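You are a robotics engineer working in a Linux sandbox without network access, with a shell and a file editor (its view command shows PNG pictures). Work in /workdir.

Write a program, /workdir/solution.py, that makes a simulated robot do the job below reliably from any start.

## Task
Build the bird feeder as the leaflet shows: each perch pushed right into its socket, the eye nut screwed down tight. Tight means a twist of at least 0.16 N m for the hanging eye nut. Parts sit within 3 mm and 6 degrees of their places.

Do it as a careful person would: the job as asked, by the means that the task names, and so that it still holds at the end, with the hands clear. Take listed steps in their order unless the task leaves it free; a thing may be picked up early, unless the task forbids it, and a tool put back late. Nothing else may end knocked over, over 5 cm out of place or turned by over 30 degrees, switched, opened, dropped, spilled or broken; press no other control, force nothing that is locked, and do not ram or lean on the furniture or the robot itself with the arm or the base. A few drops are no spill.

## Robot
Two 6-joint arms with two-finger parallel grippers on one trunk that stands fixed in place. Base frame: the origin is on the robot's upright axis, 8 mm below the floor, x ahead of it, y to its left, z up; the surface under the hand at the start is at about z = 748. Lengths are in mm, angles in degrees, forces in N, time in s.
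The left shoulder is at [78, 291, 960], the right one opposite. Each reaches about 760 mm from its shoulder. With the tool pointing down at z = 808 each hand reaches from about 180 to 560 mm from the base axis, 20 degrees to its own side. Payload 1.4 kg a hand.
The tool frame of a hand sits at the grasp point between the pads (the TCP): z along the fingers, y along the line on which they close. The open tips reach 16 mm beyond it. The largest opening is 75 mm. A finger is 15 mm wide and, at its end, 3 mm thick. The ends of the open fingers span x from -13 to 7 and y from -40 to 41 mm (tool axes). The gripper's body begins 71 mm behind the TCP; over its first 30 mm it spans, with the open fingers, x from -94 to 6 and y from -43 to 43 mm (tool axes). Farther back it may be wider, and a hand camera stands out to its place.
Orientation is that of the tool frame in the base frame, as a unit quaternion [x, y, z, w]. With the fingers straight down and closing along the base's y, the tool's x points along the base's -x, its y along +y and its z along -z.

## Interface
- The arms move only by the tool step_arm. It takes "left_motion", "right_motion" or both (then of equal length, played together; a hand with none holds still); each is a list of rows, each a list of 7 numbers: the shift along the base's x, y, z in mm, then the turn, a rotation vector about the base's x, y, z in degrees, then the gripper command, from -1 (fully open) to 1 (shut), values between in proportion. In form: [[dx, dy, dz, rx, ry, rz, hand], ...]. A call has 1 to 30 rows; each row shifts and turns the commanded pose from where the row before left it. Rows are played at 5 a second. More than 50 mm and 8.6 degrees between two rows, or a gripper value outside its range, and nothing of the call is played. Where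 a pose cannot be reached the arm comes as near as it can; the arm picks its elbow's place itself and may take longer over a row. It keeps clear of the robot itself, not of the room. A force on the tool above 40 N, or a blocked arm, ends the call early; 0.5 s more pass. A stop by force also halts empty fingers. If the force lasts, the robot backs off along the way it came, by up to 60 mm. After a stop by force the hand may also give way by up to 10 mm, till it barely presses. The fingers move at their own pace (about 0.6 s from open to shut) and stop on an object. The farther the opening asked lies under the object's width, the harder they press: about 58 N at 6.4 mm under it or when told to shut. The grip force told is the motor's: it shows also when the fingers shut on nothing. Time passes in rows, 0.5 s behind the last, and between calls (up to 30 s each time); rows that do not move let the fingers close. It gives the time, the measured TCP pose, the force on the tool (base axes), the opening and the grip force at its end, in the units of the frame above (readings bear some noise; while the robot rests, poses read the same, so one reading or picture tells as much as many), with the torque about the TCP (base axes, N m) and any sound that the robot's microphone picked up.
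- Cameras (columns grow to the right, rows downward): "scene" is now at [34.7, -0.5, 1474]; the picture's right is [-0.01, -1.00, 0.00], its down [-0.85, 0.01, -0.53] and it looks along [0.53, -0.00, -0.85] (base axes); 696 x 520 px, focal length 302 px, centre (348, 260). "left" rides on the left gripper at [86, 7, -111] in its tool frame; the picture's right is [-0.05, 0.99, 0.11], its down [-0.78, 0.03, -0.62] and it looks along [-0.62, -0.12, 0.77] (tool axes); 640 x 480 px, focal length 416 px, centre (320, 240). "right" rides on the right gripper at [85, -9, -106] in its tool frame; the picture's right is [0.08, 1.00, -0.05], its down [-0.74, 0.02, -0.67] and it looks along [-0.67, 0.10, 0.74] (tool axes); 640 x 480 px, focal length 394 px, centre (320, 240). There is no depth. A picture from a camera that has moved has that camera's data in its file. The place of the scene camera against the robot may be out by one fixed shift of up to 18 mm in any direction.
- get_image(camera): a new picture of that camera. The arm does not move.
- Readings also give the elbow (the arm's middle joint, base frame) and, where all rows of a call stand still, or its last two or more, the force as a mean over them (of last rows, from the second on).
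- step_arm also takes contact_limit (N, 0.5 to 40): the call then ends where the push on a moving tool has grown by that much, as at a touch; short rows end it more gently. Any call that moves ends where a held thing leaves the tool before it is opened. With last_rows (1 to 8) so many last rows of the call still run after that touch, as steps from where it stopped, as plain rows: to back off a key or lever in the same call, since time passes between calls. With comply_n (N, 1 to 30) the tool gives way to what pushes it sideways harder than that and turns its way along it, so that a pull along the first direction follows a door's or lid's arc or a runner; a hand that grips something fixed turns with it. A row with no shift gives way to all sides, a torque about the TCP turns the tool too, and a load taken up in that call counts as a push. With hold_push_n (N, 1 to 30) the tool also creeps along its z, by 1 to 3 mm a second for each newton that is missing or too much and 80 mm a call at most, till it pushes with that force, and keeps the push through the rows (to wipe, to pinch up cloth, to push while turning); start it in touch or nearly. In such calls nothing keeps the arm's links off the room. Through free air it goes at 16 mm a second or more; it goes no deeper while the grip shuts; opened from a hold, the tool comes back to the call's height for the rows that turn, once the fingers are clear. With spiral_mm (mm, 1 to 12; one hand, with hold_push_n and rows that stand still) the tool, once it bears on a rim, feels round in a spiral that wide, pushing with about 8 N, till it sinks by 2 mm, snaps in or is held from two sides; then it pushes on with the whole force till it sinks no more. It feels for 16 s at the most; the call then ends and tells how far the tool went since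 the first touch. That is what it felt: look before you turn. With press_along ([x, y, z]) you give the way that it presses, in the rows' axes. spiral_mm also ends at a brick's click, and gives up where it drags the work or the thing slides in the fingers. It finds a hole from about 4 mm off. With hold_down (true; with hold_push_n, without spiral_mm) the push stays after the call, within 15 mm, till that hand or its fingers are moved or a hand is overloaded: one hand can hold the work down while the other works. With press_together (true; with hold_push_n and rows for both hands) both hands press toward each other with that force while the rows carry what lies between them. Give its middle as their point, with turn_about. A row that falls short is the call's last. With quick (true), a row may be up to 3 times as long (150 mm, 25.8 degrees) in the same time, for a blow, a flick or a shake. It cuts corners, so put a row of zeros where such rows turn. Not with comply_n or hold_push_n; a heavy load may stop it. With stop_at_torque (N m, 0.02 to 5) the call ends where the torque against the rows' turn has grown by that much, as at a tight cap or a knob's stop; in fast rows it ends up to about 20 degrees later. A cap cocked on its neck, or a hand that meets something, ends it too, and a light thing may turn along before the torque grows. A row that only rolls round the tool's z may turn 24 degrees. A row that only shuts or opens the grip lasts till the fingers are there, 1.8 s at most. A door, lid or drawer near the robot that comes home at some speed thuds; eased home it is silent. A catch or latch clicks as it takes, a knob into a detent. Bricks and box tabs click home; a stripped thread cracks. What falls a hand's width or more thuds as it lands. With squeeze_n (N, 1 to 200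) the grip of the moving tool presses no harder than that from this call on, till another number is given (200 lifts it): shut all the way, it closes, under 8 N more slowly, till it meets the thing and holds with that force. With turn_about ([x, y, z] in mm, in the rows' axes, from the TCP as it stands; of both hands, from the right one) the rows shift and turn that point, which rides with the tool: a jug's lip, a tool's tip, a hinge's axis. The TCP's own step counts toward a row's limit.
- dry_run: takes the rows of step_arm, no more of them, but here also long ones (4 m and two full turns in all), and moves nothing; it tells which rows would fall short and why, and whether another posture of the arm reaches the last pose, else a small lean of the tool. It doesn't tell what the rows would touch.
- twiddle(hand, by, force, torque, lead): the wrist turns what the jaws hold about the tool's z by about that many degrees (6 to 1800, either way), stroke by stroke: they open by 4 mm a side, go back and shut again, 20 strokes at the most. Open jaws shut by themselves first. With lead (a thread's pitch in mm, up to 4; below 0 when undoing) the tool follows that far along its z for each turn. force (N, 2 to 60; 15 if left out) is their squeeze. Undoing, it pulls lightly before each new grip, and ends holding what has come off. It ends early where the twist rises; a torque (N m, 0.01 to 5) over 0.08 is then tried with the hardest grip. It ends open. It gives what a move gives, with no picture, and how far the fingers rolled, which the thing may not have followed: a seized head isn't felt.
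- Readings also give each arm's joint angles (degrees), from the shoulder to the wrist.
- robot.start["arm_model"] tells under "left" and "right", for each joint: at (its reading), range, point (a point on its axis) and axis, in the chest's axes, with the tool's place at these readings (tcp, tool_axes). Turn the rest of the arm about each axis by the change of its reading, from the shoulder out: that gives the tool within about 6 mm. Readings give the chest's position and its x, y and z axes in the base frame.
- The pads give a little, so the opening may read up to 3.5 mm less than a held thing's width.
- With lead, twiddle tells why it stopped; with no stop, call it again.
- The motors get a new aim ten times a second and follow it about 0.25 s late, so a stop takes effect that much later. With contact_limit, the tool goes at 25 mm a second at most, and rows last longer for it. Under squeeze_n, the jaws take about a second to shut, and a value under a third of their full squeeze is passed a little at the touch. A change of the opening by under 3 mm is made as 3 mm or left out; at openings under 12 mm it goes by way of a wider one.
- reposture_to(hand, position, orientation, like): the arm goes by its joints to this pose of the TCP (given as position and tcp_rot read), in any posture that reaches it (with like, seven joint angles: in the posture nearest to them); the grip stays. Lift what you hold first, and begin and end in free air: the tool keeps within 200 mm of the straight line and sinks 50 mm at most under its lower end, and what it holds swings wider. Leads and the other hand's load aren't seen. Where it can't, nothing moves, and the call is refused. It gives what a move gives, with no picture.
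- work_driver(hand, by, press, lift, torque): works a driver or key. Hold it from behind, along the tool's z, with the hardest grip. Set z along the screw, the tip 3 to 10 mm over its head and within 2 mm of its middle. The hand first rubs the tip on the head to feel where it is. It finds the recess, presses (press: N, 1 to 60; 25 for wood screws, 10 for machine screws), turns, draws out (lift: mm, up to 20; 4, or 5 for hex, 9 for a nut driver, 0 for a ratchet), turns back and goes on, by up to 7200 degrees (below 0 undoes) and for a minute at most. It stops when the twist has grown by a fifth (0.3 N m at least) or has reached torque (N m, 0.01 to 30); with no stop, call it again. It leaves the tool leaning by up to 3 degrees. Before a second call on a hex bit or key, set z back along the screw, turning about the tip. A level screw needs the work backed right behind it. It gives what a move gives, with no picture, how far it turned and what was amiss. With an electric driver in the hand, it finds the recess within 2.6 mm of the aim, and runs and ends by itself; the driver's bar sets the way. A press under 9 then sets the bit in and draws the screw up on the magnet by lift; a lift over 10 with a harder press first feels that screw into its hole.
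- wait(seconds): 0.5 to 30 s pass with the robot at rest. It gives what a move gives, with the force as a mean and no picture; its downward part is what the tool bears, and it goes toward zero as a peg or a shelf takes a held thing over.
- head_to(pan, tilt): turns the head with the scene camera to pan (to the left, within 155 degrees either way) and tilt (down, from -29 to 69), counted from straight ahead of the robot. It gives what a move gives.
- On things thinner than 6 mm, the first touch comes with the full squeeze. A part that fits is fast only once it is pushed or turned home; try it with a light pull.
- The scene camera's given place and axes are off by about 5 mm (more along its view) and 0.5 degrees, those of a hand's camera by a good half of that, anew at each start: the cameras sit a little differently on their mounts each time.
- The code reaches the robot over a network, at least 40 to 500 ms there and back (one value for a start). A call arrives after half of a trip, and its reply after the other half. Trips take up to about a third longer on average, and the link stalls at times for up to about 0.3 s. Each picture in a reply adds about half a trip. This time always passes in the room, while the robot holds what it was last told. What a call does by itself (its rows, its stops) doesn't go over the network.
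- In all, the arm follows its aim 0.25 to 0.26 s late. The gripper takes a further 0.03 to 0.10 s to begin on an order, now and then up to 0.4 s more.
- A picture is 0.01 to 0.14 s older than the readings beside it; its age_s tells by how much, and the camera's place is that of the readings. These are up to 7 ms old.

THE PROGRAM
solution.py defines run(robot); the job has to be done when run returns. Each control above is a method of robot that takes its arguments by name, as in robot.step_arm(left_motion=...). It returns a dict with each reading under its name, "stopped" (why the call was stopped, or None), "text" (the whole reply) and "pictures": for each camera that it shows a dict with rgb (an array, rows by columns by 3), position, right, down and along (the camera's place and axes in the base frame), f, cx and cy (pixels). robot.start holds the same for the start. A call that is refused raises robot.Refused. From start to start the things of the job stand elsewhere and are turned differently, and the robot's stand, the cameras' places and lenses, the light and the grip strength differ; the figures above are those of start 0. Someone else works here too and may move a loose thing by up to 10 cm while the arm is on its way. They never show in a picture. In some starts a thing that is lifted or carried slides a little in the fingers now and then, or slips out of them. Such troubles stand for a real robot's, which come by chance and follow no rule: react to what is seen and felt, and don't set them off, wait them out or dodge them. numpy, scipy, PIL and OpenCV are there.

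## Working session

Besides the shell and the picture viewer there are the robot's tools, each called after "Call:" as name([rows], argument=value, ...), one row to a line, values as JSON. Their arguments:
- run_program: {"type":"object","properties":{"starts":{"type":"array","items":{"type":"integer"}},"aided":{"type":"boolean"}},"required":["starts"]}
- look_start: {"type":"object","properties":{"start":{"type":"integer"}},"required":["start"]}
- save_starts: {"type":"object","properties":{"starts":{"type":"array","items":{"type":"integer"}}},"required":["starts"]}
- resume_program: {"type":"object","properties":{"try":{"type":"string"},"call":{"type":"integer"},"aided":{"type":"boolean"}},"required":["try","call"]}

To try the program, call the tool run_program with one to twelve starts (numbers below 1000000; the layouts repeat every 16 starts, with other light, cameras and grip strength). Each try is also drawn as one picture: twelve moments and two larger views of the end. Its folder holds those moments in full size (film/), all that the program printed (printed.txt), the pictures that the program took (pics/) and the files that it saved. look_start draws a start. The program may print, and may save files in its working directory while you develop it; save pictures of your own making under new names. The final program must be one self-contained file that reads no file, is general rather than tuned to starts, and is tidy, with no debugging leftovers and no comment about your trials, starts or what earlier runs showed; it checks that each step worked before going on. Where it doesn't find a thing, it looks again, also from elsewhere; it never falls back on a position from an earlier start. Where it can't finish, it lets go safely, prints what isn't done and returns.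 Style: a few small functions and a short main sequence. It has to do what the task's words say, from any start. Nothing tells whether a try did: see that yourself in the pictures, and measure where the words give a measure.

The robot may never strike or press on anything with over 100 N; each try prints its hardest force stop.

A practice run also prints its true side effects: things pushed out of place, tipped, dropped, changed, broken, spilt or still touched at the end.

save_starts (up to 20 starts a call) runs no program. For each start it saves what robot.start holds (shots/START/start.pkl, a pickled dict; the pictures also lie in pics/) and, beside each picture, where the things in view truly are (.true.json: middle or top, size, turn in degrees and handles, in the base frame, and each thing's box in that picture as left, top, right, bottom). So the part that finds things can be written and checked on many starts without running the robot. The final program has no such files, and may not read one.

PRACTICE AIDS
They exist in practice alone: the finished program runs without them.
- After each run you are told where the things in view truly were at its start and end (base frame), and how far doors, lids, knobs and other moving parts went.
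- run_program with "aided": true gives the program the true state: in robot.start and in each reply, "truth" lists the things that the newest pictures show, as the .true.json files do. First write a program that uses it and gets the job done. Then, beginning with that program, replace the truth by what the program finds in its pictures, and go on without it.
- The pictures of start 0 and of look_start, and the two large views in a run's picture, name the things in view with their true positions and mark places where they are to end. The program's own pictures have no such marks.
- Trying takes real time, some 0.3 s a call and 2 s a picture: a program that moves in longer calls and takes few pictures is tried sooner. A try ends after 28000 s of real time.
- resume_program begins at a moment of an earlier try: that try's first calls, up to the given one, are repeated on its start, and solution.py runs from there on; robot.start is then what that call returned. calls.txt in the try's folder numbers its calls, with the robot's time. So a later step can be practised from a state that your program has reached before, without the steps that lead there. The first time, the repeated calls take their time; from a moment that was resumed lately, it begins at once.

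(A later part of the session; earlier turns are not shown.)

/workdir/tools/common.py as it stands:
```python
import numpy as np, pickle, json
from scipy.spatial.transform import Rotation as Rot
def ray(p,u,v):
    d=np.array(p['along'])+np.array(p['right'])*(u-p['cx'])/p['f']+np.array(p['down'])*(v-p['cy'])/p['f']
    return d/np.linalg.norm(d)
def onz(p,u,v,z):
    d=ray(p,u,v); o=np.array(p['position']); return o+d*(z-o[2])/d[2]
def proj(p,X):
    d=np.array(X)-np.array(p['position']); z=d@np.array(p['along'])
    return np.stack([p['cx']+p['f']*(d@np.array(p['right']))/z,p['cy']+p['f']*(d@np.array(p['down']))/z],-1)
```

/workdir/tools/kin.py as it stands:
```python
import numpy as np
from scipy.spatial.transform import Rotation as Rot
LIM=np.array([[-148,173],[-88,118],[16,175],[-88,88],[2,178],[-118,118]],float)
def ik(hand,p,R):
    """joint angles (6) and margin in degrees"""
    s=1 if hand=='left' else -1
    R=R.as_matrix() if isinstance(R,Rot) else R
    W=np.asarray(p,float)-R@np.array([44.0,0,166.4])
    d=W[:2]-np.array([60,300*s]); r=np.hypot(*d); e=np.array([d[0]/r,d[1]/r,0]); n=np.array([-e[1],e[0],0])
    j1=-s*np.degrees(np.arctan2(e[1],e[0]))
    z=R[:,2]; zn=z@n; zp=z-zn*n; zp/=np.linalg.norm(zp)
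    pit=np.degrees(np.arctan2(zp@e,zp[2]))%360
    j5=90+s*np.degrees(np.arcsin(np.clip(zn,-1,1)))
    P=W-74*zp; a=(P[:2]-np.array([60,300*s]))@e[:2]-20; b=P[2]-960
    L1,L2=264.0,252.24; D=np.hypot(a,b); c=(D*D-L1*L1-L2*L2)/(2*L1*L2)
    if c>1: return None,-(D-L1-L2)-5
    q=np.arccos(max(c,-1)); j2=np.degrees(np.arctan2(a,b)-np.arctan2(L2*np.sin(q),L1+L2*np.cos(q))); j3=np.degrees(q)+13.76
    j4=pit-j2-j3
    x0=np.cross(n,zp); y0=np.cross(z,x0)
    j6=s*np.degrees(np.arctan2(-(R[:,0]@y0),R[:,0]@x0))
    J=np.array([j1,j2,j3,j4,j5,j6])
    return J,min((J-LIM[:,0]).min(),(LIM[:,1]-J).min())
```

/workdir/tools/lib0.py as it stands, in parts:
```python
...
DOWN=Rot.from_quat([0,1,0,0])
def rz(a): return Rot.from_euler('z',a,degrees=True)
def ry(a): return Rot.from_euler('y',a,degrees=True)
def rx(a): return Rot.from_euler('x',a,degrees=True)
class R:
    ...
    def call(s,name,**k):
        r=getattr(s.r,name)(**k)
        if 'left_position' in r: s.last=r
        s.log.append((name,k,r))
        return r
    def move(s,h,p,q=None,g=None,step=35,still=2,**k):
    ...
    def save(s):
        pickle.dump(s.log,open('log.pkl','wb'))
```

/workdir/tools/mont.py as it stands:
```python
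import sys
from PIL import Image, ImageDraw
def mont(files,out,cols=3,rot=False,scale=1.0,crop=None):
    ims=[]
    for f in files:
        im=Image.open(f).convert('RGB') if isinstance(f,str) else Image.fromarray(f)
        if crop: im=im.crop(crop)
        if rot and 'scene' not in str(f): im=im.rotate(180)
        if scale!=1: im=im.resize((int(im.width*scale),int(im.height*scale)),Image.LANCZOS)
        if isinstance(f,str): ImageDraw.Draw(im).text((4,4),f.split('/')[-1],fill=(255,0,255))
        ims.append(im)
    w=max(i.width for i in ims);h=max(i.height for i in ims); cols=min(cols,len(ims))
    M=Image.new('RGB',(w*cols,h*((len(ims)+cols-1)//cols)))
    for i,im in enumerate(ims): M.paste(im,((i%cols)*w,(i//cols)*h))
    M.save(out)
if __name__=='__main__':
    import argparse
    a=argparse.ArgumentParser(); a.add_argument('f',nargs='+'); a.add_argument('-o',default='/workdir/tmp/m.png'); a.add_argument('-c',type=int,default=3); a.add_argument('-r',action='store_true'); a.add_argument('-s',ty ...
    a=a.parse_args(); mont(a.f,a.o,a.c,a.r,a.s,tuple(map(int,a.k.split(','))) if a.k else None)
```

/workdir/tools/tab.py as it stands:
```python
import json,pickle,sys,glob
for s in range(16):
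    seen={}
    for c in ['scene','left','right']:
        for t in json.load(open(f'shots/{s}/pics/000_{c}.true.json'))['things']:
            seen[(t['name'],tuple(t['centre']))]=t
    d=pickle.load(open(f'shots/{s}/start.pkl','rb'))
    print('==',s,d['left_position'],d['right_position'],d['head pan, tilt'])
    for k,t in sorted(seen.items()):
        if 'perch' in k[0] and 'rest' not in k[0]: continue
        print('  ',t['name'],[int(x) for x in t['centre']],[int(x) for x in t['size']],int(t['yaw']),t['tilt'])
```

View /workdir/tmp/m.png

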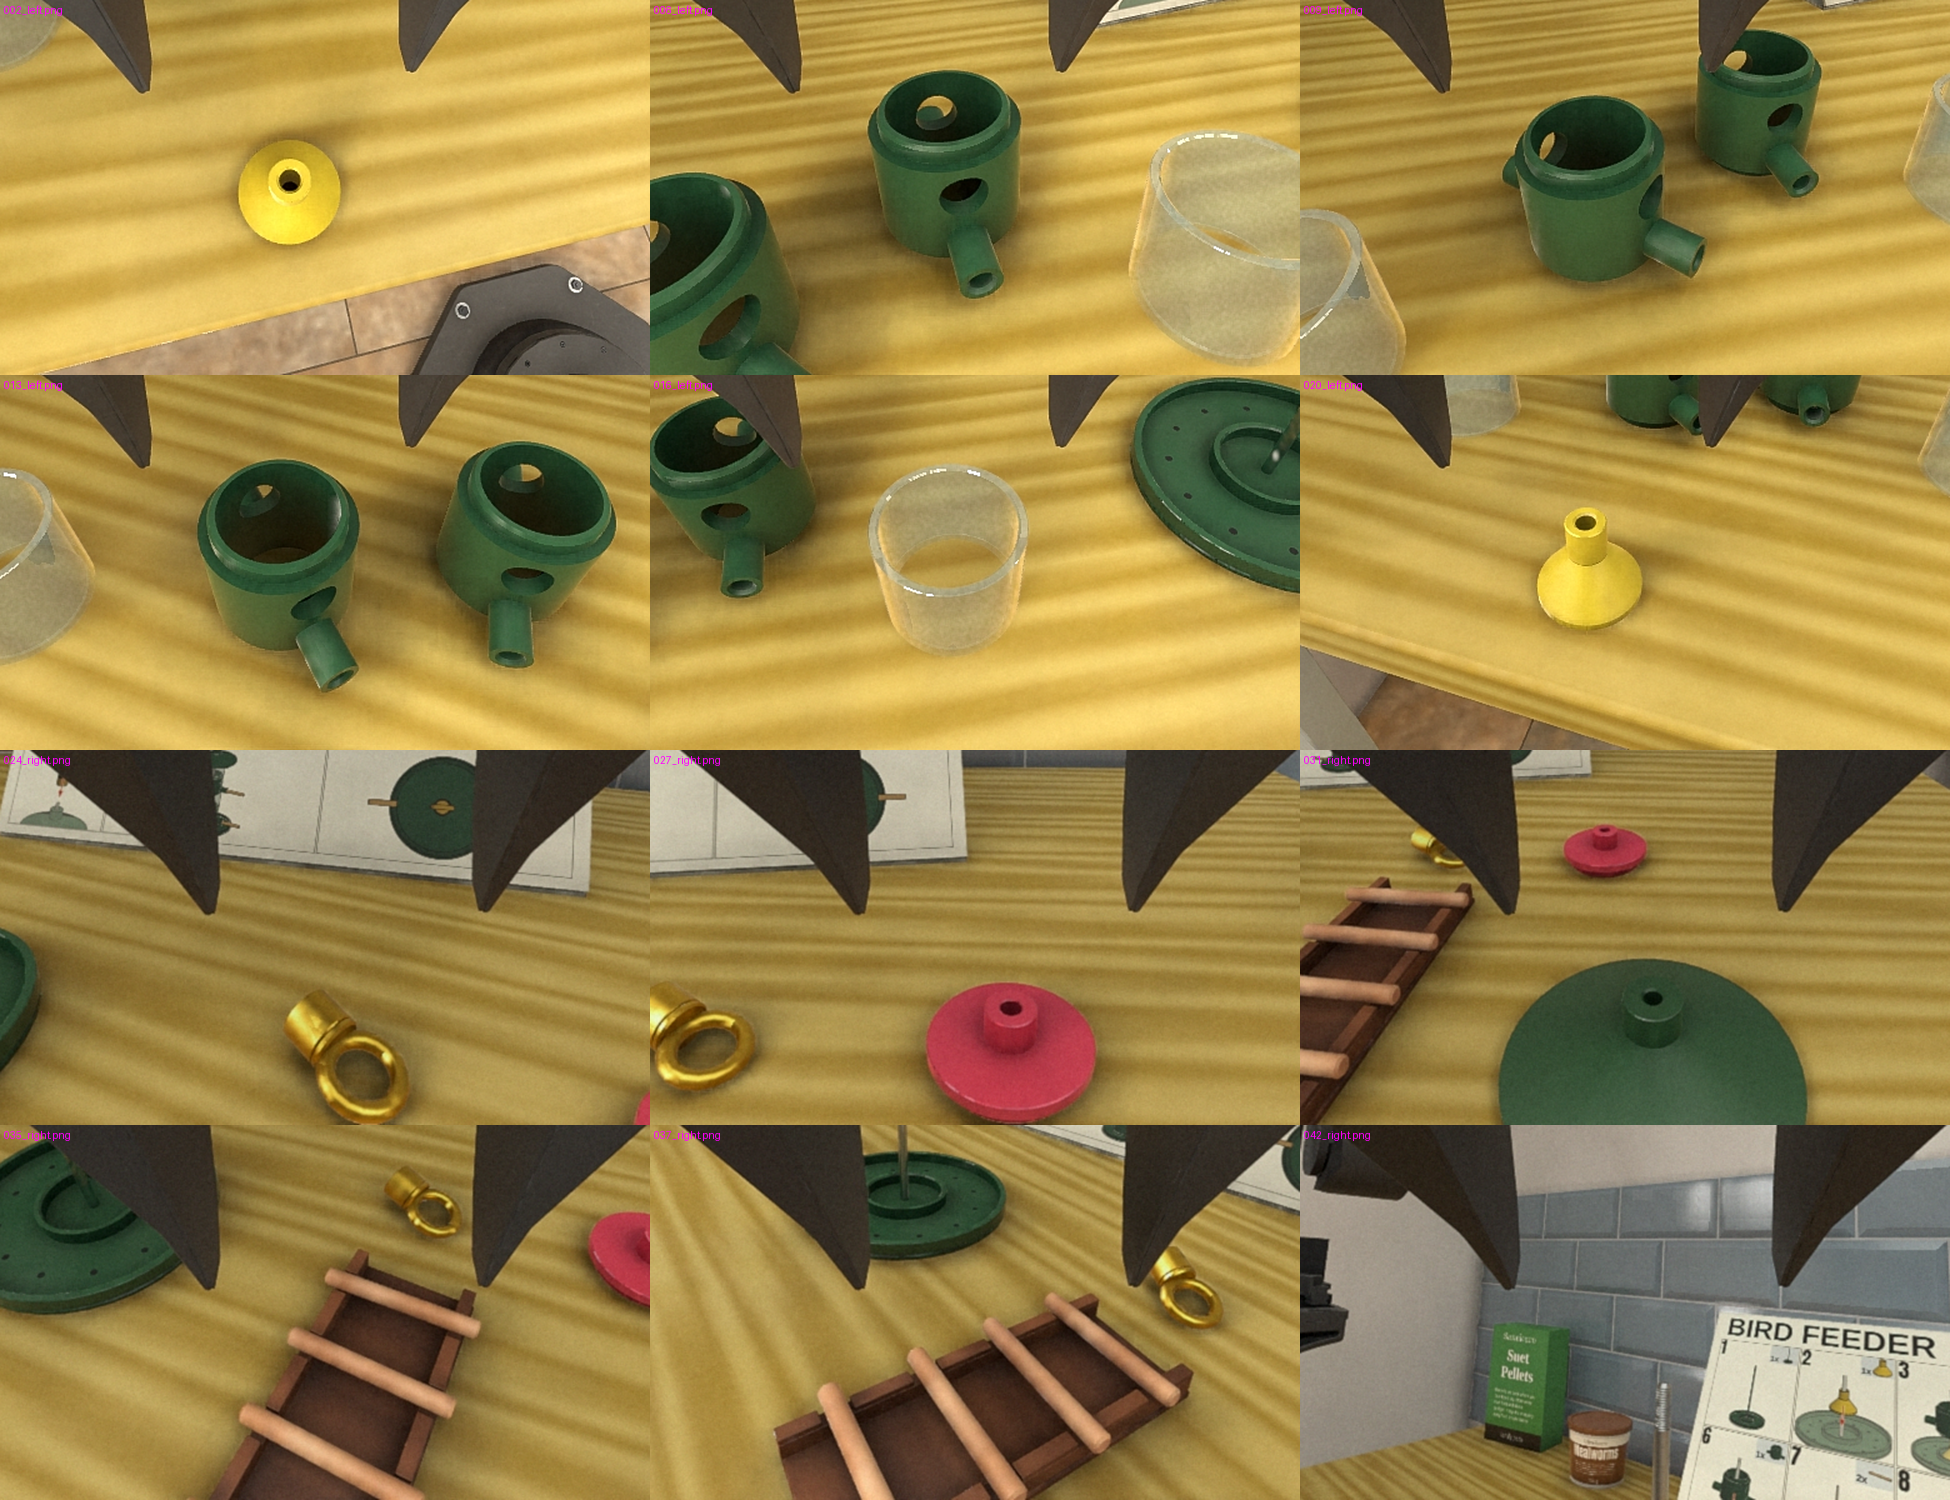

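```bash
cd /workdir
cat tools/lib0.py tools/kin.py > solution.py; cat >> solution.py <<'E'
def run(robot):
    s=R(robot)
    h='right'
    s.move(h,[400,-300,1050],ry(-40)*DOWN)
    s.move(h,[420,-200,1200],rz(20)*ry(-80)*DOWN)
    s.call('head_to',pan=-15,tilt=35)
    for p,q in [([380,0,1250],rz(60)*ry(-90)*DOWN),([380,0,1250],rz(70)*rx(-60)*ry(-90)*DOWN),([380,0,1250],rz(70)*rx(40)*ry(-90)*DOWN)]:
        print(ik(h,p,q))
        if ik(h,p,q)[1]>2:
            s.move(h,p,q,g=-1); s.call('get_image',camera='scene')
            s.move(h,p,q,g=1,still=6); s.call('get_image',camera='scene'); s.call('get_image',camera='right')
    s.move(h,[420,-200,1200],rz(20)*ry(-80)*DOWN,g=-1)
    s.move(h,[420,-100,1130],rz(0)*ry(-60)*DOWN)
    s.move('left',[400,300,1050],ry(-40)*DOWN)
    q=rz(-70)*ry(-65)*DOWN; p=[400,90,1190]; print(ik('left',p,q))
    s.move('left',[400,200,1150],q)
    s.move('left',p,q); s.call('get_image',camera='left')
    s.move(h,[420,-100,1130],g=1,still=6); s.call('get_image',camera='left')
    s.save()
E
```

```text
(no output)
```

Call:
run_program(starts=[3])

```text
start 3: the program ran to its end; ended at 38 s after 26 calls; force stops 0; side effects: none; picture: runs/006_start3/film.png
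truly, at the start (base frame, mm): feeder base middle [528.0, 56.0, 877.0], turned 102.0 degrees; seed cone middle [348.0, 401.0, 766.0], turned 148.0 degrees; port ring middle [538.0, 329.0, 778.0], turned 7.0 degrees; wooden perch middle [415.0, -125.0, 763.0], turned -93.0 degrees; wooden perch middle [452.0, -127.0, 763.0], turned 87.0 degrees; seed tube middle [483.0, 235.0, 774.0], turned 26.0 degrees; port ring middle [490.0, 419.0, 778.0], turned 49.0 degrees; wooden perch middle [489.0, -129.0, 763.0], turned -93.0 degrees; wooden perch middle [527.0, -131.0, 763.0], turned -91.0 degrees; seed tube middle [445.0, 526.0, 774.0], turned -17.0 degrees; tube lid middle [607.0, -241.0, 760.0], turned -165.0 degrees; rain roof middle [435.0, -279.0, 767.0], turned 172.0 degrees; hanging eye nut middle [601.0, -124.0, 756.0], turned -21.0 degrees; perch rest middle [471.0, -128.0, 755.0], turned -93.0 degrees
truly, at the end (base frame, mm): feeder base middle [528.0, 56.0, 877.0], turned 102.0 degrees; port ring middle [538.0, 329.0, 778.0], turned 7.0 degrees; wooden perch middle [415.0, -125.0, 763.0], turned -93.0 degrees; wooden perch middle [452.0, -127.0, 763.0], turned 87.0 degrees; seed tube middle [483.0, 235.0, 774.0], turned 26.0 degrees; port ring middle [490.0, 419.0, 778.0], turned 49.0 degrees; wooden perch middle [489.0, -129.0, 763.0], turned -93.0 degrees; wooden perch middle [527.0, -131.0, 763.0], turned -91.0 degrees; seed tube middle [445.0, 526.0, 774.0], turned -17.0 degrees; tube lid middle [607.0, -241.0, 760.0], turned -165.0 degrees; rain roof middle [435.0, -279.0, 767.0], turned 172.0 degrees; hanging eye nut middle [601.0, -124.0, 756.0], turned -21.0 degrees; perch rest middle [471.0, -128.0, 755.0], turned -93.0 degrees
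right cmd [ 400. -300. 1050.] err [ 0.5 -0.5 -1.3] [-0.   0.4  0.1] F [3.0, -1.5, 2.4] None [-0.1, -10.4, 0.0, 104.5, 46.3, 89.9, -0.2]
right cmd [ 420. -200. 1200.] err [ 0.4 -2.4 -1.7] [ 0.1  0.5 -0.5] F [1.7, -0.1, 3.0] None [12.1, -24.9, 0.0, 108.8, 16.7, 82.7, -1.1]
(array([ 3.33582491e+01, -1.12077185e+01,  9.76617918e+01,  3.54592667e+00,
        6.33582491e+01, -8.62878424e-16]), np.float64(61.35824906075311))
right cmd [ 380.    0. 1250.] err [-1.1 -3.3 -6.5] [-0.5  0.6 -0.5] F [-1.3, -1.9, -2.1] None [33.3, -12.0, 0.0, 99.0, 3.9, 63.8, -0.2]
right cmd [ 380.    0. 1250.] err [-1.1 -2.7 -5.7] [-0.5  0.5 -0.5] F [-1.9, -1.1, -1.9] None [33.3, -11.8, 0.0, 98.7, 3.9, 63.7, -0.2]
(array([ 34.57905019, -14.01434671, 104.98027826,  -0.96593155,
        54.57905019, -60.        ]), np.float64(52.579050194923255))
right cmd [ 380.    0. 1250.] err [ 2.4  0.5 -0.6] [-0.2  0.3 -0.3] F [2.6, 1.6, 2.1] None [34.6, -13.6, 0.0, 104.6, -0.8, 54.9, -59.9]
right cmd [ 380.    0. 1250.] err [ 1.9  0.7 -0.6] [-0.2  0.1 -0.1] F [2.6, 0.9, 1.8] None [34.5, -13.6, 0.0, 104.6, -0.8, 54.6, -60.1]
(array([24.81922424, -4.29004024, 94.1850155 ,  0.10502474, 44.81922424,
       40.        ]), np.float64(42.8192242403708))
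right cmd [ 380.    0. 1250.] err [-2.3 -0.7  1.8] [-0.1 -0.7 -0.1] F [-1.2, -0.4, -0.2] None [24.9, -4.8, 0.0, 94.3, 0.2, 45.0, 39.5]
right cmd [ 380.    0. 1250.] err [-2.1 -0.4  1.6] [ 0.  -0.6  0. ] F [-1.1, 0.5, -0.1] None [25.0, -4.7, 0.0, 94.3, 0.1, 45.0, 39.7]
right cmd [ 420. -200. 1200.] err [-2.   2.3 -2. ] [0.3 0.4 0.6] F [1.9, 0.7, 2.1] None [12.6, -25.2, 0.0, 109.1, 16.6, 82.1, -1.1]
right cmd [ 420. -100. 1130.] err [-1.5 -1.1 -1.9] [-0.  -0.3  0.3] F [-2.0, -2.1, -4.1] None [40.0, -3.0, 0.0, 90.8, 38.9, 123.7, 22.4]
left cmd [ 400.  300. 1050.] err [ 0.7  1.2 -0.5] [ 0.3  0.6 -0.1] F [1.7, -0.2, 1.9] None [-0.2, -10.2, 0.0, 104.0, 46.7, 90.0, -0.4]
(array([ 16.22107328,   1.7868756 ,  73.00347229,  53.48820982,
        43.0164812 , -29.98448326]), np.float64(34.51179017507644))
left cmd [ 400.  200. 1150.] err [-1.   2.4 -1.7] [0.5 0.  0.8] F [-2.2, -0.6, -1.7] None [-4.9, 1.0, 0.0, 79.4, 69.7, 29.8, -56.6]
left cmd [ 400.   90. 1190.] err [-2.8  1.4  1.4] [ 0.1  0.1 -0. ] F [-1.3, 1.2, -2.0] None [16.1, 1.5, 0.0, 72.9, 54.2, 42.9, -30.2]
right cmd [ 420. -100. 1130.] err [-1.6 -1.3 -1.9] [-0.1 -0.3  0.1] F [-2.0, -2.6, -3.1] None [40.1, -3.0, 0.0, 90.8, 38.9, 123.9, 22.5]
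```

```bash
cd /workdir; python - <<'E'
import sys; sys.path.insert(0,'tools')
from common import *
from mont import mont
import cv2
L=pickle.load(open('runs/006_start3/log.pkl','rb'))
ims=[]
for n,k,r in L:
    if n=='step_arm': last=r
    if n=='get_image' and k['camera']!='right':
        p=r['pictures'][k['camera']]; im=p['rgb'].copy()
        im=(255*(im/255.)**0.6).astype(np.uint8)
        P=np.array(last['right_position']);Q=Rot.from_quat(last['right_tcp_rot'])
        def line(a,b,c): 
            u=proj(p,[P+Q.apply(a),P+Q.apply(b)]); cv2.line(im,tuple(u[0].astype(int)),tuple(u[1].astype(int)),c,1,cv2.LINE_AA)
        line([0,0,16],[0,0,-160],(255,0,0)); line([-94,0,-71],[6,0,-71],(0,255,0)); line([-94,0,-101],[6,0,-101],(0,255,0)); line([0,0,0],[-200*np.sin(1),0,-200*np.cos(1)],(255,255,0))
        line([-10,0,0],[10,0,0],(255,0,0));line([85,-9,-106],[0,0,0],(0,255,255))
        ims.append(im[:480,:640] if k['camera']=='left' else im[40:520,56:])
mont([ims[i] for i in (0,2,4,5,6,7)],'tmp/m.png',3)
E
```

```text
(no output)
```

View /workdir/tmp/m.png

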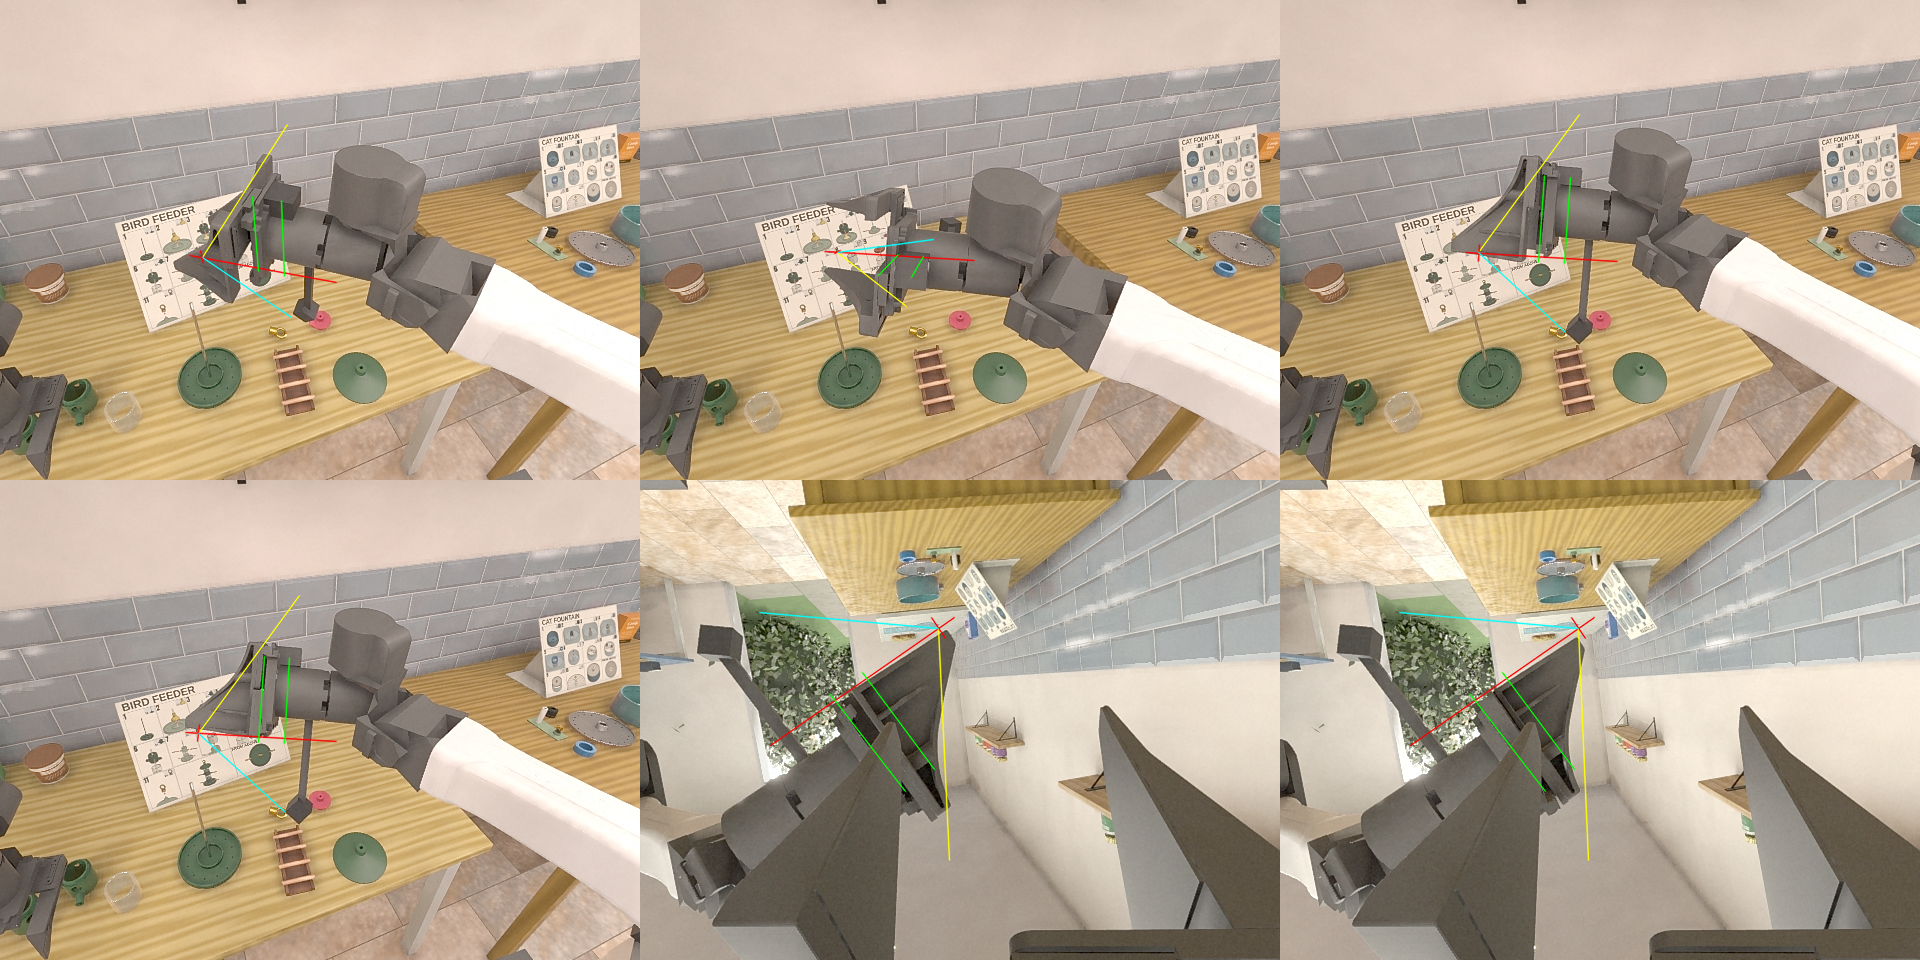

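```bash
cd /workdir; cat tools/lib0.py tools/kin.py > solution.py; cat >> solution.py <<'E'
def run(robot):
    s=R(robot)
    T={}
    for t in robot.start['truth']: T.setdefault(t['name'],[]).append(np.array(t['centre']))
    B=T['feeder base'][0]; z0=T['perch rest'][0][2]-7
    rng=np.random.default_rng(1)
    for h,sg in (('left',1),('right',-1)):
        o='right' if h=='left' else 'left'
        s.move(o,[280,-sg*380,980],DOWN)
        tg=[p for n in T for p in T[n] if p[1]*sg>-60 and n not in('leaflet','mealworms pot') and p[2]<z0+60]+[np.array([B[0],B[1],z0])]*3
        n=0
        while n<22:
            P=tg[rng.integers(len(tg))]+rng.normal(0,20,3)*[1,1,0]
            az=np.degrees(np.arctan2(P[1]-300*sg,P[0]-60))
            q=rz(az+rng.uniform(-70,70))*ry(-rng.uniform(-10,45))*DOWN
            cam=np.array([86,0,-108.]); d=np.array([-np.sin(np.radians(22)),0,np.cos(np.radians(22))])
            p=P-q.apply(cam+d*rng.uniform(260,420))
            p0,q0=s.cmd[h]; ok=p[2]>z0+110 and p[0]>200 and p[1]*sg>-100
            for a in np.linspace(0,1,12):
                pp=p0+(p-p0)*a; qq=Rot.from_rotvec((q*q0.inv()).as_rotvec()*a)*q0
                if not ok or ik(h,pp,qq)[1]<3: ok=False;break
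                for l,rr in (([0,0,0],90),([-44,0,-80],130),([86,0,-110],60),([-44,0,-200],110)):
                    x=pp+qq.apply(l)
                    if np.hypot(*(x-B)[:2])<rr: ok=False
            if not ok: continue
            s.move(h,p,q); s.call('get_image',camera=h); n+=1
        s.move(h,[280,sg*300,s.cmd[h][0][2]],rz(0)*ry(-20)*DOWN)
    s.save()
E
```

```text
(no output)
```

Call:
run_program(starts=[3,4,10], aided=true)

```text
start 3: the program ran to its end; ended at 141 s after 92 calls; force stops 0; side effects: none; picture: runs/007_start3/film.png
truly, at the start (base frame, mm): feeder base middle [528.0, 56.0, 877.0], turned 102.0 degrees; seed cone middle [348.0, 401.0, 766.0], turned 148.0 degrees; port ring middle [538.0, 329.0, 778.0], turned 7.0 degrees; wooden perch middle [415.0, -125.0, 763.0], turned -93.0 degrees; wooden perch middle [452.0, -127.0, 763.0], turned 87.0 degrees; seed tube middle [483.0, 235.0, 774.0], turned 26.0 degrees; port ring middle [490.0, 419.0, 778.0], turned 49.0 degrees; wooden perch middle [489.0, -129.0, 763.0], turned -93.0 degrees; wooden perch middle [527.0, -131.0, 763.0], turned -91.0 degrees; seed tube middle [445.0, 526.0, 774.0], turned -17.0 degrees; tube lid middle [607.0, -241.0, 760.0], turned -165.0 degrees; rain roof middle [435.0, -279.0, 767.0], turned 172.0 degrees; hanging eye nut middle [601.0, -124.0, 756.0], turned -21.0 degrees; perch rest middle [471.0, -128.0, 755.0], turned -93.0 degrees
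truly, at the end (base frame, mm): feeder base middle [528.0, 56.0, 877.0], turned 102.0 degrees; seed cone middle [348.0, 401.0, 766.0], turned 148.0 degrees; port ring middle [538.0, 329.0, 778.0], turned 7.0 degrees; wooden perch middle [415.0, -125.0, 763.0], turned -93.0 degrees; wooden perch middle [452.0, -127.0, 763.0], turned 87.0 degrees; seed tube middle [483.0, 235.0, 774.0], turned 26.0 degrees; port ring middle [490.0, 419.0, 778.0], turned 49.0 degrees; wooden perch middle [489.0, -129.0, 763.0], turned -93.0 degrees; wooden perch middle [527.0, -131.0, 763.0], turned -91.0 degrees; seed tube middle [445.0, 526.0, 774.0], turned -17.0 degrees; tube lid middle [607.0, -241.0, 760.0], turned -165.0 degrees; rain roof middle [435.0, -279.0, 767.0], turned 172.0 degrees; hanging eye nut middle [601.0, -124.0, 756.0], turned -21.0 degrees; perch rest middle [471.0, -128.0, 755.0], turned -93.0 degrees
15.9]
right cmd [277.  -24.6 903.6] err [-1.7 -0.6  0.2] [ 0.2  0.4 -0.2] F [-0.5, -4.1, -0.8] None [65.0, 23.3, 0.0, 97.4, 68.4, 131.7, 103.6]
right cmd [ 350.7 -126.7  894.1] err [-1.6  0.7 -2.7] [-0.3  0.4 -0.4] F [2.4, 1.8, 0.8] None [38.6, 0.0, 0.0, 129.7, 19.9, 113.6, 33.7]
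right cmd [ 433.5 -143.   891.7] err [-2.4 -0.7  2. ] [-0.4 -0.4  0.4] F [-4.1, -0.6, -1.0] None [23.4, 28.0, 0.0, 88.1, 55.8, 104.1, 59.7]
right cmd [ 326.9 -343.8  951.4] err [-1.5  0.9 -0.8] [-0.2  0.   0.2] F [0.3, 0.1, -1.1] None [-20.7, -3.2, 0.0, 115.1, 65.0, 57.1, -84.4]
right cmd [233.7 -13.5 896.1] err [ 0.4 -2.5  0. ] [-0.  -0.3  0.1] F [0.0, -3.5, -0.3] None [72.4, 22.8, 0.0, 100.4, 69.9, 131.7, 109.4]
right cmd [432.6 -93.5 929.6] err [-4.  -0.5  2.9] [-0.3 -0.8  0.2] F [-4.1, -0.9, -1.6] None [24.0, 40.3, 0.0, 60.9, 78.7, 89.8, 58.8]
right cmd [ 464.7 -262.6  880. ] err [-2.   1.3 -3.5] [-0.3  0.4 -0.2] F [2.3, 0.7, -0.6] None [2.0, 10.0, 0.0, 126.3, 2.4, 78.1, -13.5]
right cmd [ 506.8 -178.2  900.5] err [-2.7 -0.8  1.9] [ 0.1 -0.4  0.1] F [-4.6, -1.9, -0.3] None [14.6, 30.5, 0.0, 84.3, 41.1, 85.6, -9.9]
right cmd [ 452.2 -282.   933.1] err [-3.4  1.4  1. ] [-0.4 -0.1  0.6] F [-4.6, 1.3, -1.9] None [-4.7, 36.5, 0.0, 68.2, 79.4, 84.6, 53.3]
right cmd [ 301.2 -205.1  890.2] err [-0.8 -1.3 -0.2] [-0.3 -0.  -0.5] F [2.7, 0.2, 0.9] None [17.2, -20.1, 0.0, 145.6, 21.9, 79.4, -16.5]
right cmd [224.8 -30.3 940.1] err [-1.8 -3.6 -1.3] [-0.2 -0.   0. ] F [-0.6, -2.7, -1.8] None [69.2, 9.4, 0.0, 104.8, 67.3, 124.4, 92.5]
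right cmd [ 299.5 -120.9  895.7] err [-0.1 -0.1 -1.8] [-0.5  0.1 -0.1] F [1.6, 3.0, -0.1] None [49.3, -4.4, 0.0, 132.9, 29.3, 124.4, 53.3]
right cmd [ 419.8 -147.2  883.1] err [-3.2 -0.6 -1.5] [-0.2 -0.4 -0.1] F [-3.7, -0.2, -0.7] None [22.9, 22.0, 0.0, 100.2, 41.0, 84.6, -19.0]
right cmd [ 456.1 -306.1  904.8] err [-4.6  1.6 -0.8] [-0.4 -0.3 -0.6] F [-5.3, 1.9, -0.7] None [-11.1, 18.6, 0.0, 103.6, 43.3, 51.7, -68.0]
right cmd [ 533.7 -235.6  894.5] err [-1.3 -2.6 -0.7] [-0.1 -0.3  0.1] F [-2.8, -0.8, -0.8] None [9.1, 32.6, 0.0, 83.6, 37.8, 99.6, 18.9]
right cmd [249.  -28.8 898.9] err [-2.5 -2.3 -2.8] [ 0.4  0.1 -0.1] F [-0.7, -3.3, -0.4] None [69.5, 16.9, 0.0, 108.0, 60.5, 132.5, 98.4]
right cmd [ 390.8 -342.5  970.2] err [-1.9  0.   0.3] [-0.2 -0.2 -0.2] F [-3.7, 0.8, -1.2] None [-0.7, 15.9, 0.0, 88.5, 75.2, 89.3, -67.1]
right cmd [ 280.  -300.   970.2] err [ 0.4 -0.8  0.5] [ 0.1 -0.   0.2] F [1.7, -1.1, 1.8] None [-0.3, -20.6, 0.0, 123.4, 57.2, 89.7, -0.5]

start 4: the program ran to its end; ended at 159 s after 92 calls; force stops 0; side effects: none; picture: runs/007_start4/film.png
truly, at the start (base frame, mm): feeder base middle [366.0, 108.0, 860.0], turned 155.0 degrees; seed cone middle [290.0, 362.0, 759.0], turned -154.0 degrees; port ring middle [401.0, 233.0, 770.0], turned 10.0 degrees; wooden perch middle [289.0, -93.0, 758.0], turned -91.0 degrees; wooden perch middle [327.0, -93.0, 758.0], turned 90.0 degrees; seed tube middle [410.0, 338.0, 766.0], turned -41.0 degrees; port ring middle [543.0, 163.0, 770.0], turned -8.0 degrees; wooden perch middle [366.0, -93.0, 758.0], turned 90.0 degrees; wooden perch middle [405.0, -93.0, 758.0], turned -90.0 degrees; seed tube middle [378.0, 466.0, 766.0], turned -98.0 degrees; tube lid middle [334.0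, -221.0, 753.0], turned -171.0 degrees; rain roof middle [551.0, -13.0, 759.0], turned 153.0 degrees; hanging eye nut middle [498.0, -200.0, 749.0], turned 50.0 degrees; perch rest middle [347.0, -93.0, 750.0], turned -90.0 degrees
truly, at the end (base frame, mm): feeder base middle [366.0, 108.0, 860.0], turned 155.0 degrees; seed cone middle [290.0, 362.0, 759.0], turned -154.0 degrees; port ring middle [401.0, 233.0, 770.0], turned 10.0 degrees; wooden perch middle [289.0, -93.0, 758.0], turned -91.0 degrees; wooden perch middle [327.0, -93.0, 758.0], turned 90.0 degrees; seed tube middle [410.0, 338.0, 766.0], turned -41.0 degrees; port ring middle [543.0, 163.0, 770.0], turned -8.0 degrees; wooden perch middle [366.0, -93.0, 758.0], turned 90.0 degrees; wooden perch middle [405.0, -93.0, 758.0], turned -90.0 degrees; seed tube middle [378.0, 466.0, 766.0], turned -98.0 degrees; tube lid middle [334.0, -221.0, 753.0], turned -171.0 degrees; rain roof middle [551.0, -13.0, 759.0], turned 153.0 degrees; hanging eye nut middle [498.0, -200.0, 749.0], turned 50.0 degrees; perch rest middle [347.0, -93.0, 750.0], turned -90.0 degrees
 [-7.5, 0.6, -1.5] None [7.1, 46.0, 0.0, 50.0, 77.6, 87.3, -34.1]
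right cmd [ 267.4 -269.6  985.5] err [ 32.9 -10.5  18. ] [ -7.1   6.2 -15.7] F [2.7, -0.1, 0.6] None [9.4, 5.1, 0.0, 94.7, 83.0, 93.9, -11.0]
right cmd [ 214.8 -244.6  895. ] err [30.3 -9.8 22.7] [  4.2   9.2 -15.2] F [1.7, -0.4, 1.7] None [13.5, -26.5, 0.0, 138.7, 49.5, 96.7, 28.3]
right cmd [325.8  -5.6 857. ] err [ 27.3 -13.   25. ] [ -4.8  10.1 -15.1] F [-2.6, -2.7, 0.8] None [41.6, 17.7, 0.0, 108.7, 25.7, 84.7, 0.5]
right cmd [ 300.7 -246.1  887.8] err [28.5 -7.2 24.4] [ -1.1   9.2 -16. ] F [2.0, 0.6, 1.2] None [9.1, 0.3, 0.0, 119.0, 48.3, 89.4, 2.5]
right cmd [ 299.9 -256.8  909.9] err [ 25.9 -10.2  23.3] [ -9.4   1.1 -16.2] F [-2.9, -0.3, -0.9] None [16.4, 10.4, 0.0, 105.4, 67.3, 96.9, -32.2]
right cmd [ 274.1 -112.5  954.4] err [ 27.9 -12.3  24.3] [ -2.4   8.7 -15.9] F [-2.7, -2.7, -1.8] None [31.9, 13.6, 0.0, 89.5, 77.5, 92.6, 39.9]
right cmd [ 312.3 -127.6 1025.5] err [  6.1  -2.1 -14.7] [ -3.4   5.8 -19.4] F [-5.1, -2.6, -4.1] None [30.0, 18.5, 0.0, 76.0, 87.3, 92.2, 34.4]
right cmd [371.6 -29.3 926.6] err [10.  -3.4 -9.4] [ -6.7   5.3 -19.4] F [0.5, -0.2, 1.1] None [36.7, 26.8, 0.0, 85.4, 52.1, 74.4, -32.2]
right cmd [ 351.2 -314.   913.2] err [  6.1  -1.4 -15.8] [ -7.5   9.5 -17.4] F [-5.3, 3.3, -1.4] None [-12.5, 13.1, 0.0, 109.7, 61.9, 58.5, -83.3]
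right cmd [311.2 -87.8 963. ] err [  4.6  -4.8 -14.2] [  0.9   6.9 -19.6] F [-1.9, -2.4, -0.1] None [32.6, 17.7, 0.0, 91.1, 72.9, 91.3, 67.6]
right cmd [352.4 -69.7 909.4] err [  5.1  -6.9 -10.2] [ -8.1   1.8 -22.3] F [-5.5, -4.6, -1.4] None [33.7, 48.1, 0.0, 58.8, 87.5, 90.3, 29.3]
right cmd [ 312.1 -203.8  985.7] err [  3.7  -6.5 -13. ] [ -3.5   6.6 -22.8] F [1.8, 1.6, 0.3] None [18.1, -1.3, 0.0, 106.6, 63.8, 82.6, -20.5]
right cmd [ 322.8 -133.1  975.6] err [  4.   -7.2 -12.9] [ -1.2   5.8 -22.4] F [-2.4, -0.7, -0.9] None [29.0, 11.1, 0.0, 95.4, 66.5, 91.5, 19.3]
right cmd [ 273.2 -123.5 1014.2] err [  5.9  -5.2 -12.8] [  2.6   4.6 -22.6] F [2.6, 0.4, 1.0] None [30.7, 2.8, 0.0, 96.5, 81.3, 92.9, 82.7]
right cmd [ 387.4 -298.4  907.6] err [  1.5  -5.4 -13.1] [ -6.6  11.6 -19.4] F [-3.7, 1.5, -0.5] None [-9.9, 21.0, 0.0, 100.4, 64.3, 57.5, -80.9]
right cmd [ 348.2 -168.4  970.3] err [  1.   -3.9 -11. ] [ -5.3   0.1 -22.5] F [-3.8, -1.6, -2.1] None [28.1, 15.9, 0.0, 90.9, 70.9, 90.9, -28.9]
right cmd [ 280.  -300.   970.3] err [  2.   -4.1 -11.8] [  4.4   5.7 -21.5] F [3.1, 0.3, 1.4] None [-3.7, -14.8, 0.0, 121.6, 59.3, 91.2, 18.2]

start 10: the program ran to its end; ended at 152 s after 92 calls; force stops 0; side effects: none; picture: runs/007_start10/film.png
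truly, at the start (base frame, mm): feeder base middle [495.0, 115.0, 867.0], turned 114.0 degrees; seed cone middle [356.0, 462.0, 766.0], turned -29.0 degrees; port ring middle [686.0, 51.0, 777.0], turned 51.0 degrees; wooden perch middle [403.0, -45.0, 764.0], turned -73.0 degrees; wooden perch middle [437.0, -36.0, 764.0], turned 105.0 degrees; seed tube middle [612.0, 316.0, 773.0], turned -169.0 degrees; port ring middle [429.0, 323.0, 777.0], turned 169.0 degrees; wooden perch middle [471.0, -27.0, 764.0], turned -71.0 degrees; wooden perch middle [504.0, -17.0, 764.0], turned 105.0 degrees; seed tube middle [486.0, 415.0, 773.0], turned -74.0 degrees; tube lid middle [414.0, -273.0, 761.0], turned 38.0 degrees; rain roof middle [691.0, -199.0, 766.0], turned -82.0 degrees; hanging eye nut middle [684.0, -336.0, 757.0], turned -176.0 degrees; perch rest middle [454.0, -31.0, 756.0], turned -75.0 degrees
truly, at the end (base frame, mm): feeder base middle [495.0, 115.0, 867.0], turned 114.0 degrees; seed cone middle [356.0, 462.0, 766.0], turned -29.0 degrees; port ring middle [686.0, 51.0, 777.0], turned 51.0 degrees; wooden perch middle [403.0, -45.0, 764.0], turned -73.0 degrees; wooden perch middle [437.0, -36.0, 764.0], turned 105.0 degrees; seed tube middle [612.0, 316.0, 773.0], turned -169.0 degrees; port ring middle [429.0, 323.0, 777.0], turned 169.0 degrees; wooden perch middle [471.0, -27.0, 764.0], turned -71.0 degrees; wooden perch middle [504.0, -17.0, 764.0], turned 105.0 degrees; seed tube middle [486.0, 415.0, 773.0], turned -74.0 degrees; tube lid middle [414.0, -273.0, 761.0], turned 38.0 degrees; rain roof middle [691.0, -199.0, 766.0], turned -82.0 degrees; hanging eye nut middle [684.0, -336.0, 757.0], turned -176.0 degrees; perch rest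 middle [454.0, -31.0, 756.0], turned -75.0 degrees
-0.1, 32.7, 0.0, 79.1, 72.2, 51.2, -96.5]
right cmd [426.7 -67.3 908.2] err [1.2 0.2 3.9] [ 0.2 -0.3  0.2] F [-2.1, -1.5, -1.0] None [25.9, 49.2, 0.0, 51.3, 82.6, 85.1, 53.4]
right cmd [ 321.2 -105.1  873.5] err [ 2.1  0.  -0.8] [-0.3  0.3 -0.9] F [2.6, 1.7, -0.3] None [36.5, -5.8, 0.0, 143.1, 1.9, 90.0, -0.1]
right cmd [ 386.1 -219.7  934. ] err [-0.6  1.1  0.9] [-0.5 -0.1 -0.2] F [-2.9, -0.2, -0.7] None [5.1, 2.4, 0.0, 114.7, 43.5, 59.9, -55.2]
right cmd [390.2   7.2 895.4] err [-0.9  0.9  3.1] [ 0.4 -0.   0.2] F [-2.8, -3.5, -0.2] None [49.8, 30.0, 0.0, 87.1, 45.0, 120.8, 58.6]
right cmd [432.5 -86.2 901.4] err [-2.2  0.2  4.4] [-0.1 -0.3 -0.1] F [-4.4, -2.0, -1.1] None [28.8, 44.3, 0.0, 59.6, 72.9, 91.0, 16.1]
right cmd [ 484.2 -129.5  911.1] err [-0.8  0.6  1.6] [-0.5 -0.2 -0.2] F [-4.6, -0.4, -1.0] None [12.8, 37.7, 0.0, 72.3, 63.4, 50.3, -79.9]
right cmd [ 287.5 -145.5  898.9] err [2.4 2.9 2.5] [ 0.2 -0.2  0.3] F [2.3, 0.3, 1.0] None [32.7, -19.2, 0.0, 143.9, 18.3, 85.8, -5.5]
right cmd [404.2 -57.1 964.7] err [-2.4  1.   3.1] [ 0.1 -0.2  0.1] F [-3.8, -2.5, -1.1] None [35.5, 29.5, 0.0, 69.3, 66.5, 88.7, -4.9]
right cmd [ 347.7 -274.5  974.1] err [-0.4 -0.2 -1.7] [-0.1  0.1  0.3] F [-1.4, 0.9, -1.6] None [2.0, 16.0, 0.0, 88.7, 78.8, 89.0, 16.4]
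right cmd [ 323.4 -375.9  889.4] err [ 1.5 -0.6  2.6] [-0.6  0.  -0.3] F [0.2, -0.2, 2.0] None [-26.3, -3.0, 0.0, 128.9, 42.8, 59.6, -69.2]
right cmd [ 359.5 -129.6 1005.6] err [-2.5  0.4  1.6] [ 0.1 -0.1  0.2] F [-3.2, -2.8, -2.1] None [30.1, 12.9, 0.0, 83.1, 71.4, 83.9, -25.7]
right cmd [339.9  87.8 920.8] err [-0.4  1.5  5.7] [0.1 0.1 0.4] F [-2.7, -5.0, -1.4] None [59.4, 35.0, 0.0, 72.5, 52.9, 116.1, 51.2]
right cmd [ 354.7 -163.3  997.2] err [-2.6  1.4 -5.4] [-0.8  0.5 -0.3] F [-0.2, -0.2, -0.7] None [28.4, 13.8, 0.0, 85.5, 76.4, 84.9, -47.2]
right cmd [ 223.8 -224.8  947.4] err [0.5 3.9 0.5] [ 0.4 -0.2  0.3] F [2.2, 1.0, 1.6] None [33.9, -36.2, 0.0, 137.9, 54.4, 107.4, 34.9]
right cmd [257.5 -47.8 925.2] err [-2.4 -1.5 -2. ] [0.1 0.8 0. ] F [0.2, -3.7, 0.1] None [61.0, 1.5, 0.0, 117.5, 45.1, 119.6, 60.1]
right cmd [272.4  74.7 915.2] err [-1.7  0.4 -0.9] [ 0.   0.5 -0.5] F [-1.0, -3.4, 0.6] None [68.5, 21.2, 0.0, 97.8, 37.5, 121.6, 50.6]
right cmd [ 377.6 -170.6 1007. ] err [-2.8  1.2 -0.1] [-0.3 -0.4 -0.5] F [-0.4, -0.1, -0.8] None [24.1, 14.9, 0.0, 80.5, 77.3, 81.7, -50.2]
right cmd [ 280. -300. 1007.] err [-1.   3.5 -0.4] [0.1 0.1 0.4] F [2.2, 0.9, 2.1] None [1.0, -20.0, 0.0, 114.7, 65.4, 90.2, 0.5]
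```

```bash
cd /workdir; cat > tools/boxpnp.py <<'E'
import sys; sys.path.insert(0,'/workdir/tools')
from common import *
from scipy.optimize import least_squares
A=np.linspace(0,2*np.pi,120,endpoint=False)
def circ(r,z): return np.c_[r*np.cos(A),r*np.sin(A),0*A+z]
PROF={'seed cone':[(19,0),(19,2),(6.5,35)],'seed tube':[(28.5,0),(28.5,50)],'tube lid':[(24.5,0),(28,8),(28,11),(8,24)],'rain roof':[(59,0),(59,2),(9,36)],'feeder base':[(70,2),(70,14),(3,247)],'port ring':[(25,0),(28.5,7),(28.5,51),(25,58)]}
def pts(t,s):
    n=t['name']
    if n in PROF:
        P=np.vstack([circ(r,z) for r,z in PROF[n]])
        if n=='port ring': P=np.vstack([P]+[np.c_[0*A+x,6.5*np.cos(A),17+6.5*np.sin(A)] for x in(-48,48)])
        return rz(t['yaw']).apply(P*s)+[t['centre'][0],t['centre'][1],t['foot_top_z'][0]]
    if n=='wooden perch':
        return rz(t['yaw']).apply(np.vstack([np.c_[0*A+x,4*np.cos(A),4*np.sin(A)] for x in(-35,35)])*s)+t['centre']
def rz(a): return Rot.from_euler('z',a,degrees=True)
def camR(p): return np.array([p['right'],p['down'],p['along']]).T
def moved(p,x):
    q=dict(p); R=Rot.from_rotvec(x[3:6],degrees=True).as_matrix()@camR(p); q['right'],q['down'],q['along']=R.T; q['position']=np.array(p['position'])+x[:3]; return q
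def solve(p,truth,s):
    it=[(pts(t,s),np.array(t['box'],float)) for t in truth if 'box' in t and pts(t,s) is not None]
    H,W=p['rgb'].shape[:2]
    def f(x,pr=True):
        q=moved(p,x); r=[]
        for P,b in it:
            u=proj(q,P); bb=np.r_[u.min(0),u.max(0)]; d=bb-b-[0,0,1,1]
            if b[0]<=0 or b[1]<=0 or b[2]>=W-1 or b[3]>=H-1: d=d*0+99*(not pr)
            r+=list(d)
        return np.r_[r,x[:3]/30,x[3:]/10] if pr else np.array(r)
    x=np.zeros(6)
    for sc in(20,5,1.5,0.7): x=least_squares(f,x,loss='cauchy',f_scale=sc).x
    r=f(x,False); return x,(abs(r)<1.5).sum(),(abs(r)<90).sum()
if __name__=='__main__':
  for run in sys.argv[1:]:
    L=pickle.load(open(f'/workdir/runs/{run}/log.pkl','rb')); out=[]
    for n,k,r in L:
        if n=='step_arm': last=r
        if n=='get_image':
            h=k['camera']; p=r['pictures'][h]; s=[t for t in r['truth'] if t['name']=='feeder base']
            if s: S=s[0]['size'][2]/247
            x,ni,nt=solve(p,r['truth'],S)
            if ni<13: continue
            P=np.array(last[h+'_position']); dR=Rot.from_rotvec(x[3:],degrees=True); dt=dR.apply(P-p['position'])+p['position']+x[:3]-P
            Q=Rot.from_quat(last[h+'_tcp_rot'])
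            J=np.delete(last[h+'_joint angles'],2)
            print(h[0],J.round().astype(int),'tcp',dt.round(1),'rot',x[3:].round(1),'tool',Q.inv().apply(x[3:]).round(1),ni,nt)
            out.append((h,J,P,Q,p,x))
    pickle.dump(out,open(f'/workdir/tmp/pnp_{run}.pkl','wb'))
E
python tools/boxpnp.py 007_start3 007_start10
```

```text
(no output)
```

```bash
cd /workdir; python - <<'E'
import sys; sys.path.insert(0,'tools')
from boxpnp import *
L=pickle.load(open('runs/007_start3/log.pkl','rb'))
for n,k,r in L[:9]:
    print(n,[(t['name'],t.get('box')) for t in r['truth']][:4])
print(L[2][2]['pictures']['left'].keys())
E
ls runs/007_start3/pics | head -12
```

```text
step_arm [('feeder base', None), ('seed cone', None), ('port ring', None), ('wooden perch', None)]
step_arm [('feeder base', None), ('seed cone', None), ('port ring', None), ('wooden perch', None)]
get_image [('feeder base', None), ('seed cone', None), ('port ring', None), ('wooden perch', None)]
step_arm [('feeder base', None), ('seed cone', None), ('port ring', None), ('wooden perch', None)]
get_image [('feeder base', None), ('seed cone', None), ('port ring', None), ('wooden perch', None)]
step_arm [('feeder base', None), ('seed cone', None), ('port ring', None), ('wooden perch', None)]
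get_image [('feeder base', None), ('seed cone', None), ('port ring', None), ('wooden perch', None)]
step_arm [('feeder base', None), ('seed cone', None), ('port ring', None), ('wooden perch', None)]
get_image [('feeder base', None), ('seed cone', None), ('port ring', None), ('wooden perch', None)]
dict_keys(['position', 'right', 'down', 'along', 'f', 'cx', 'cy', 'age_s', 'rgb'])
000_left.json
000_left.png
000_right.json
000_right.png
000_scene.json
000_scene.png
003_left.json
003_left.png
006_left.json
006_left.png
008_left.json
008_left.png
```

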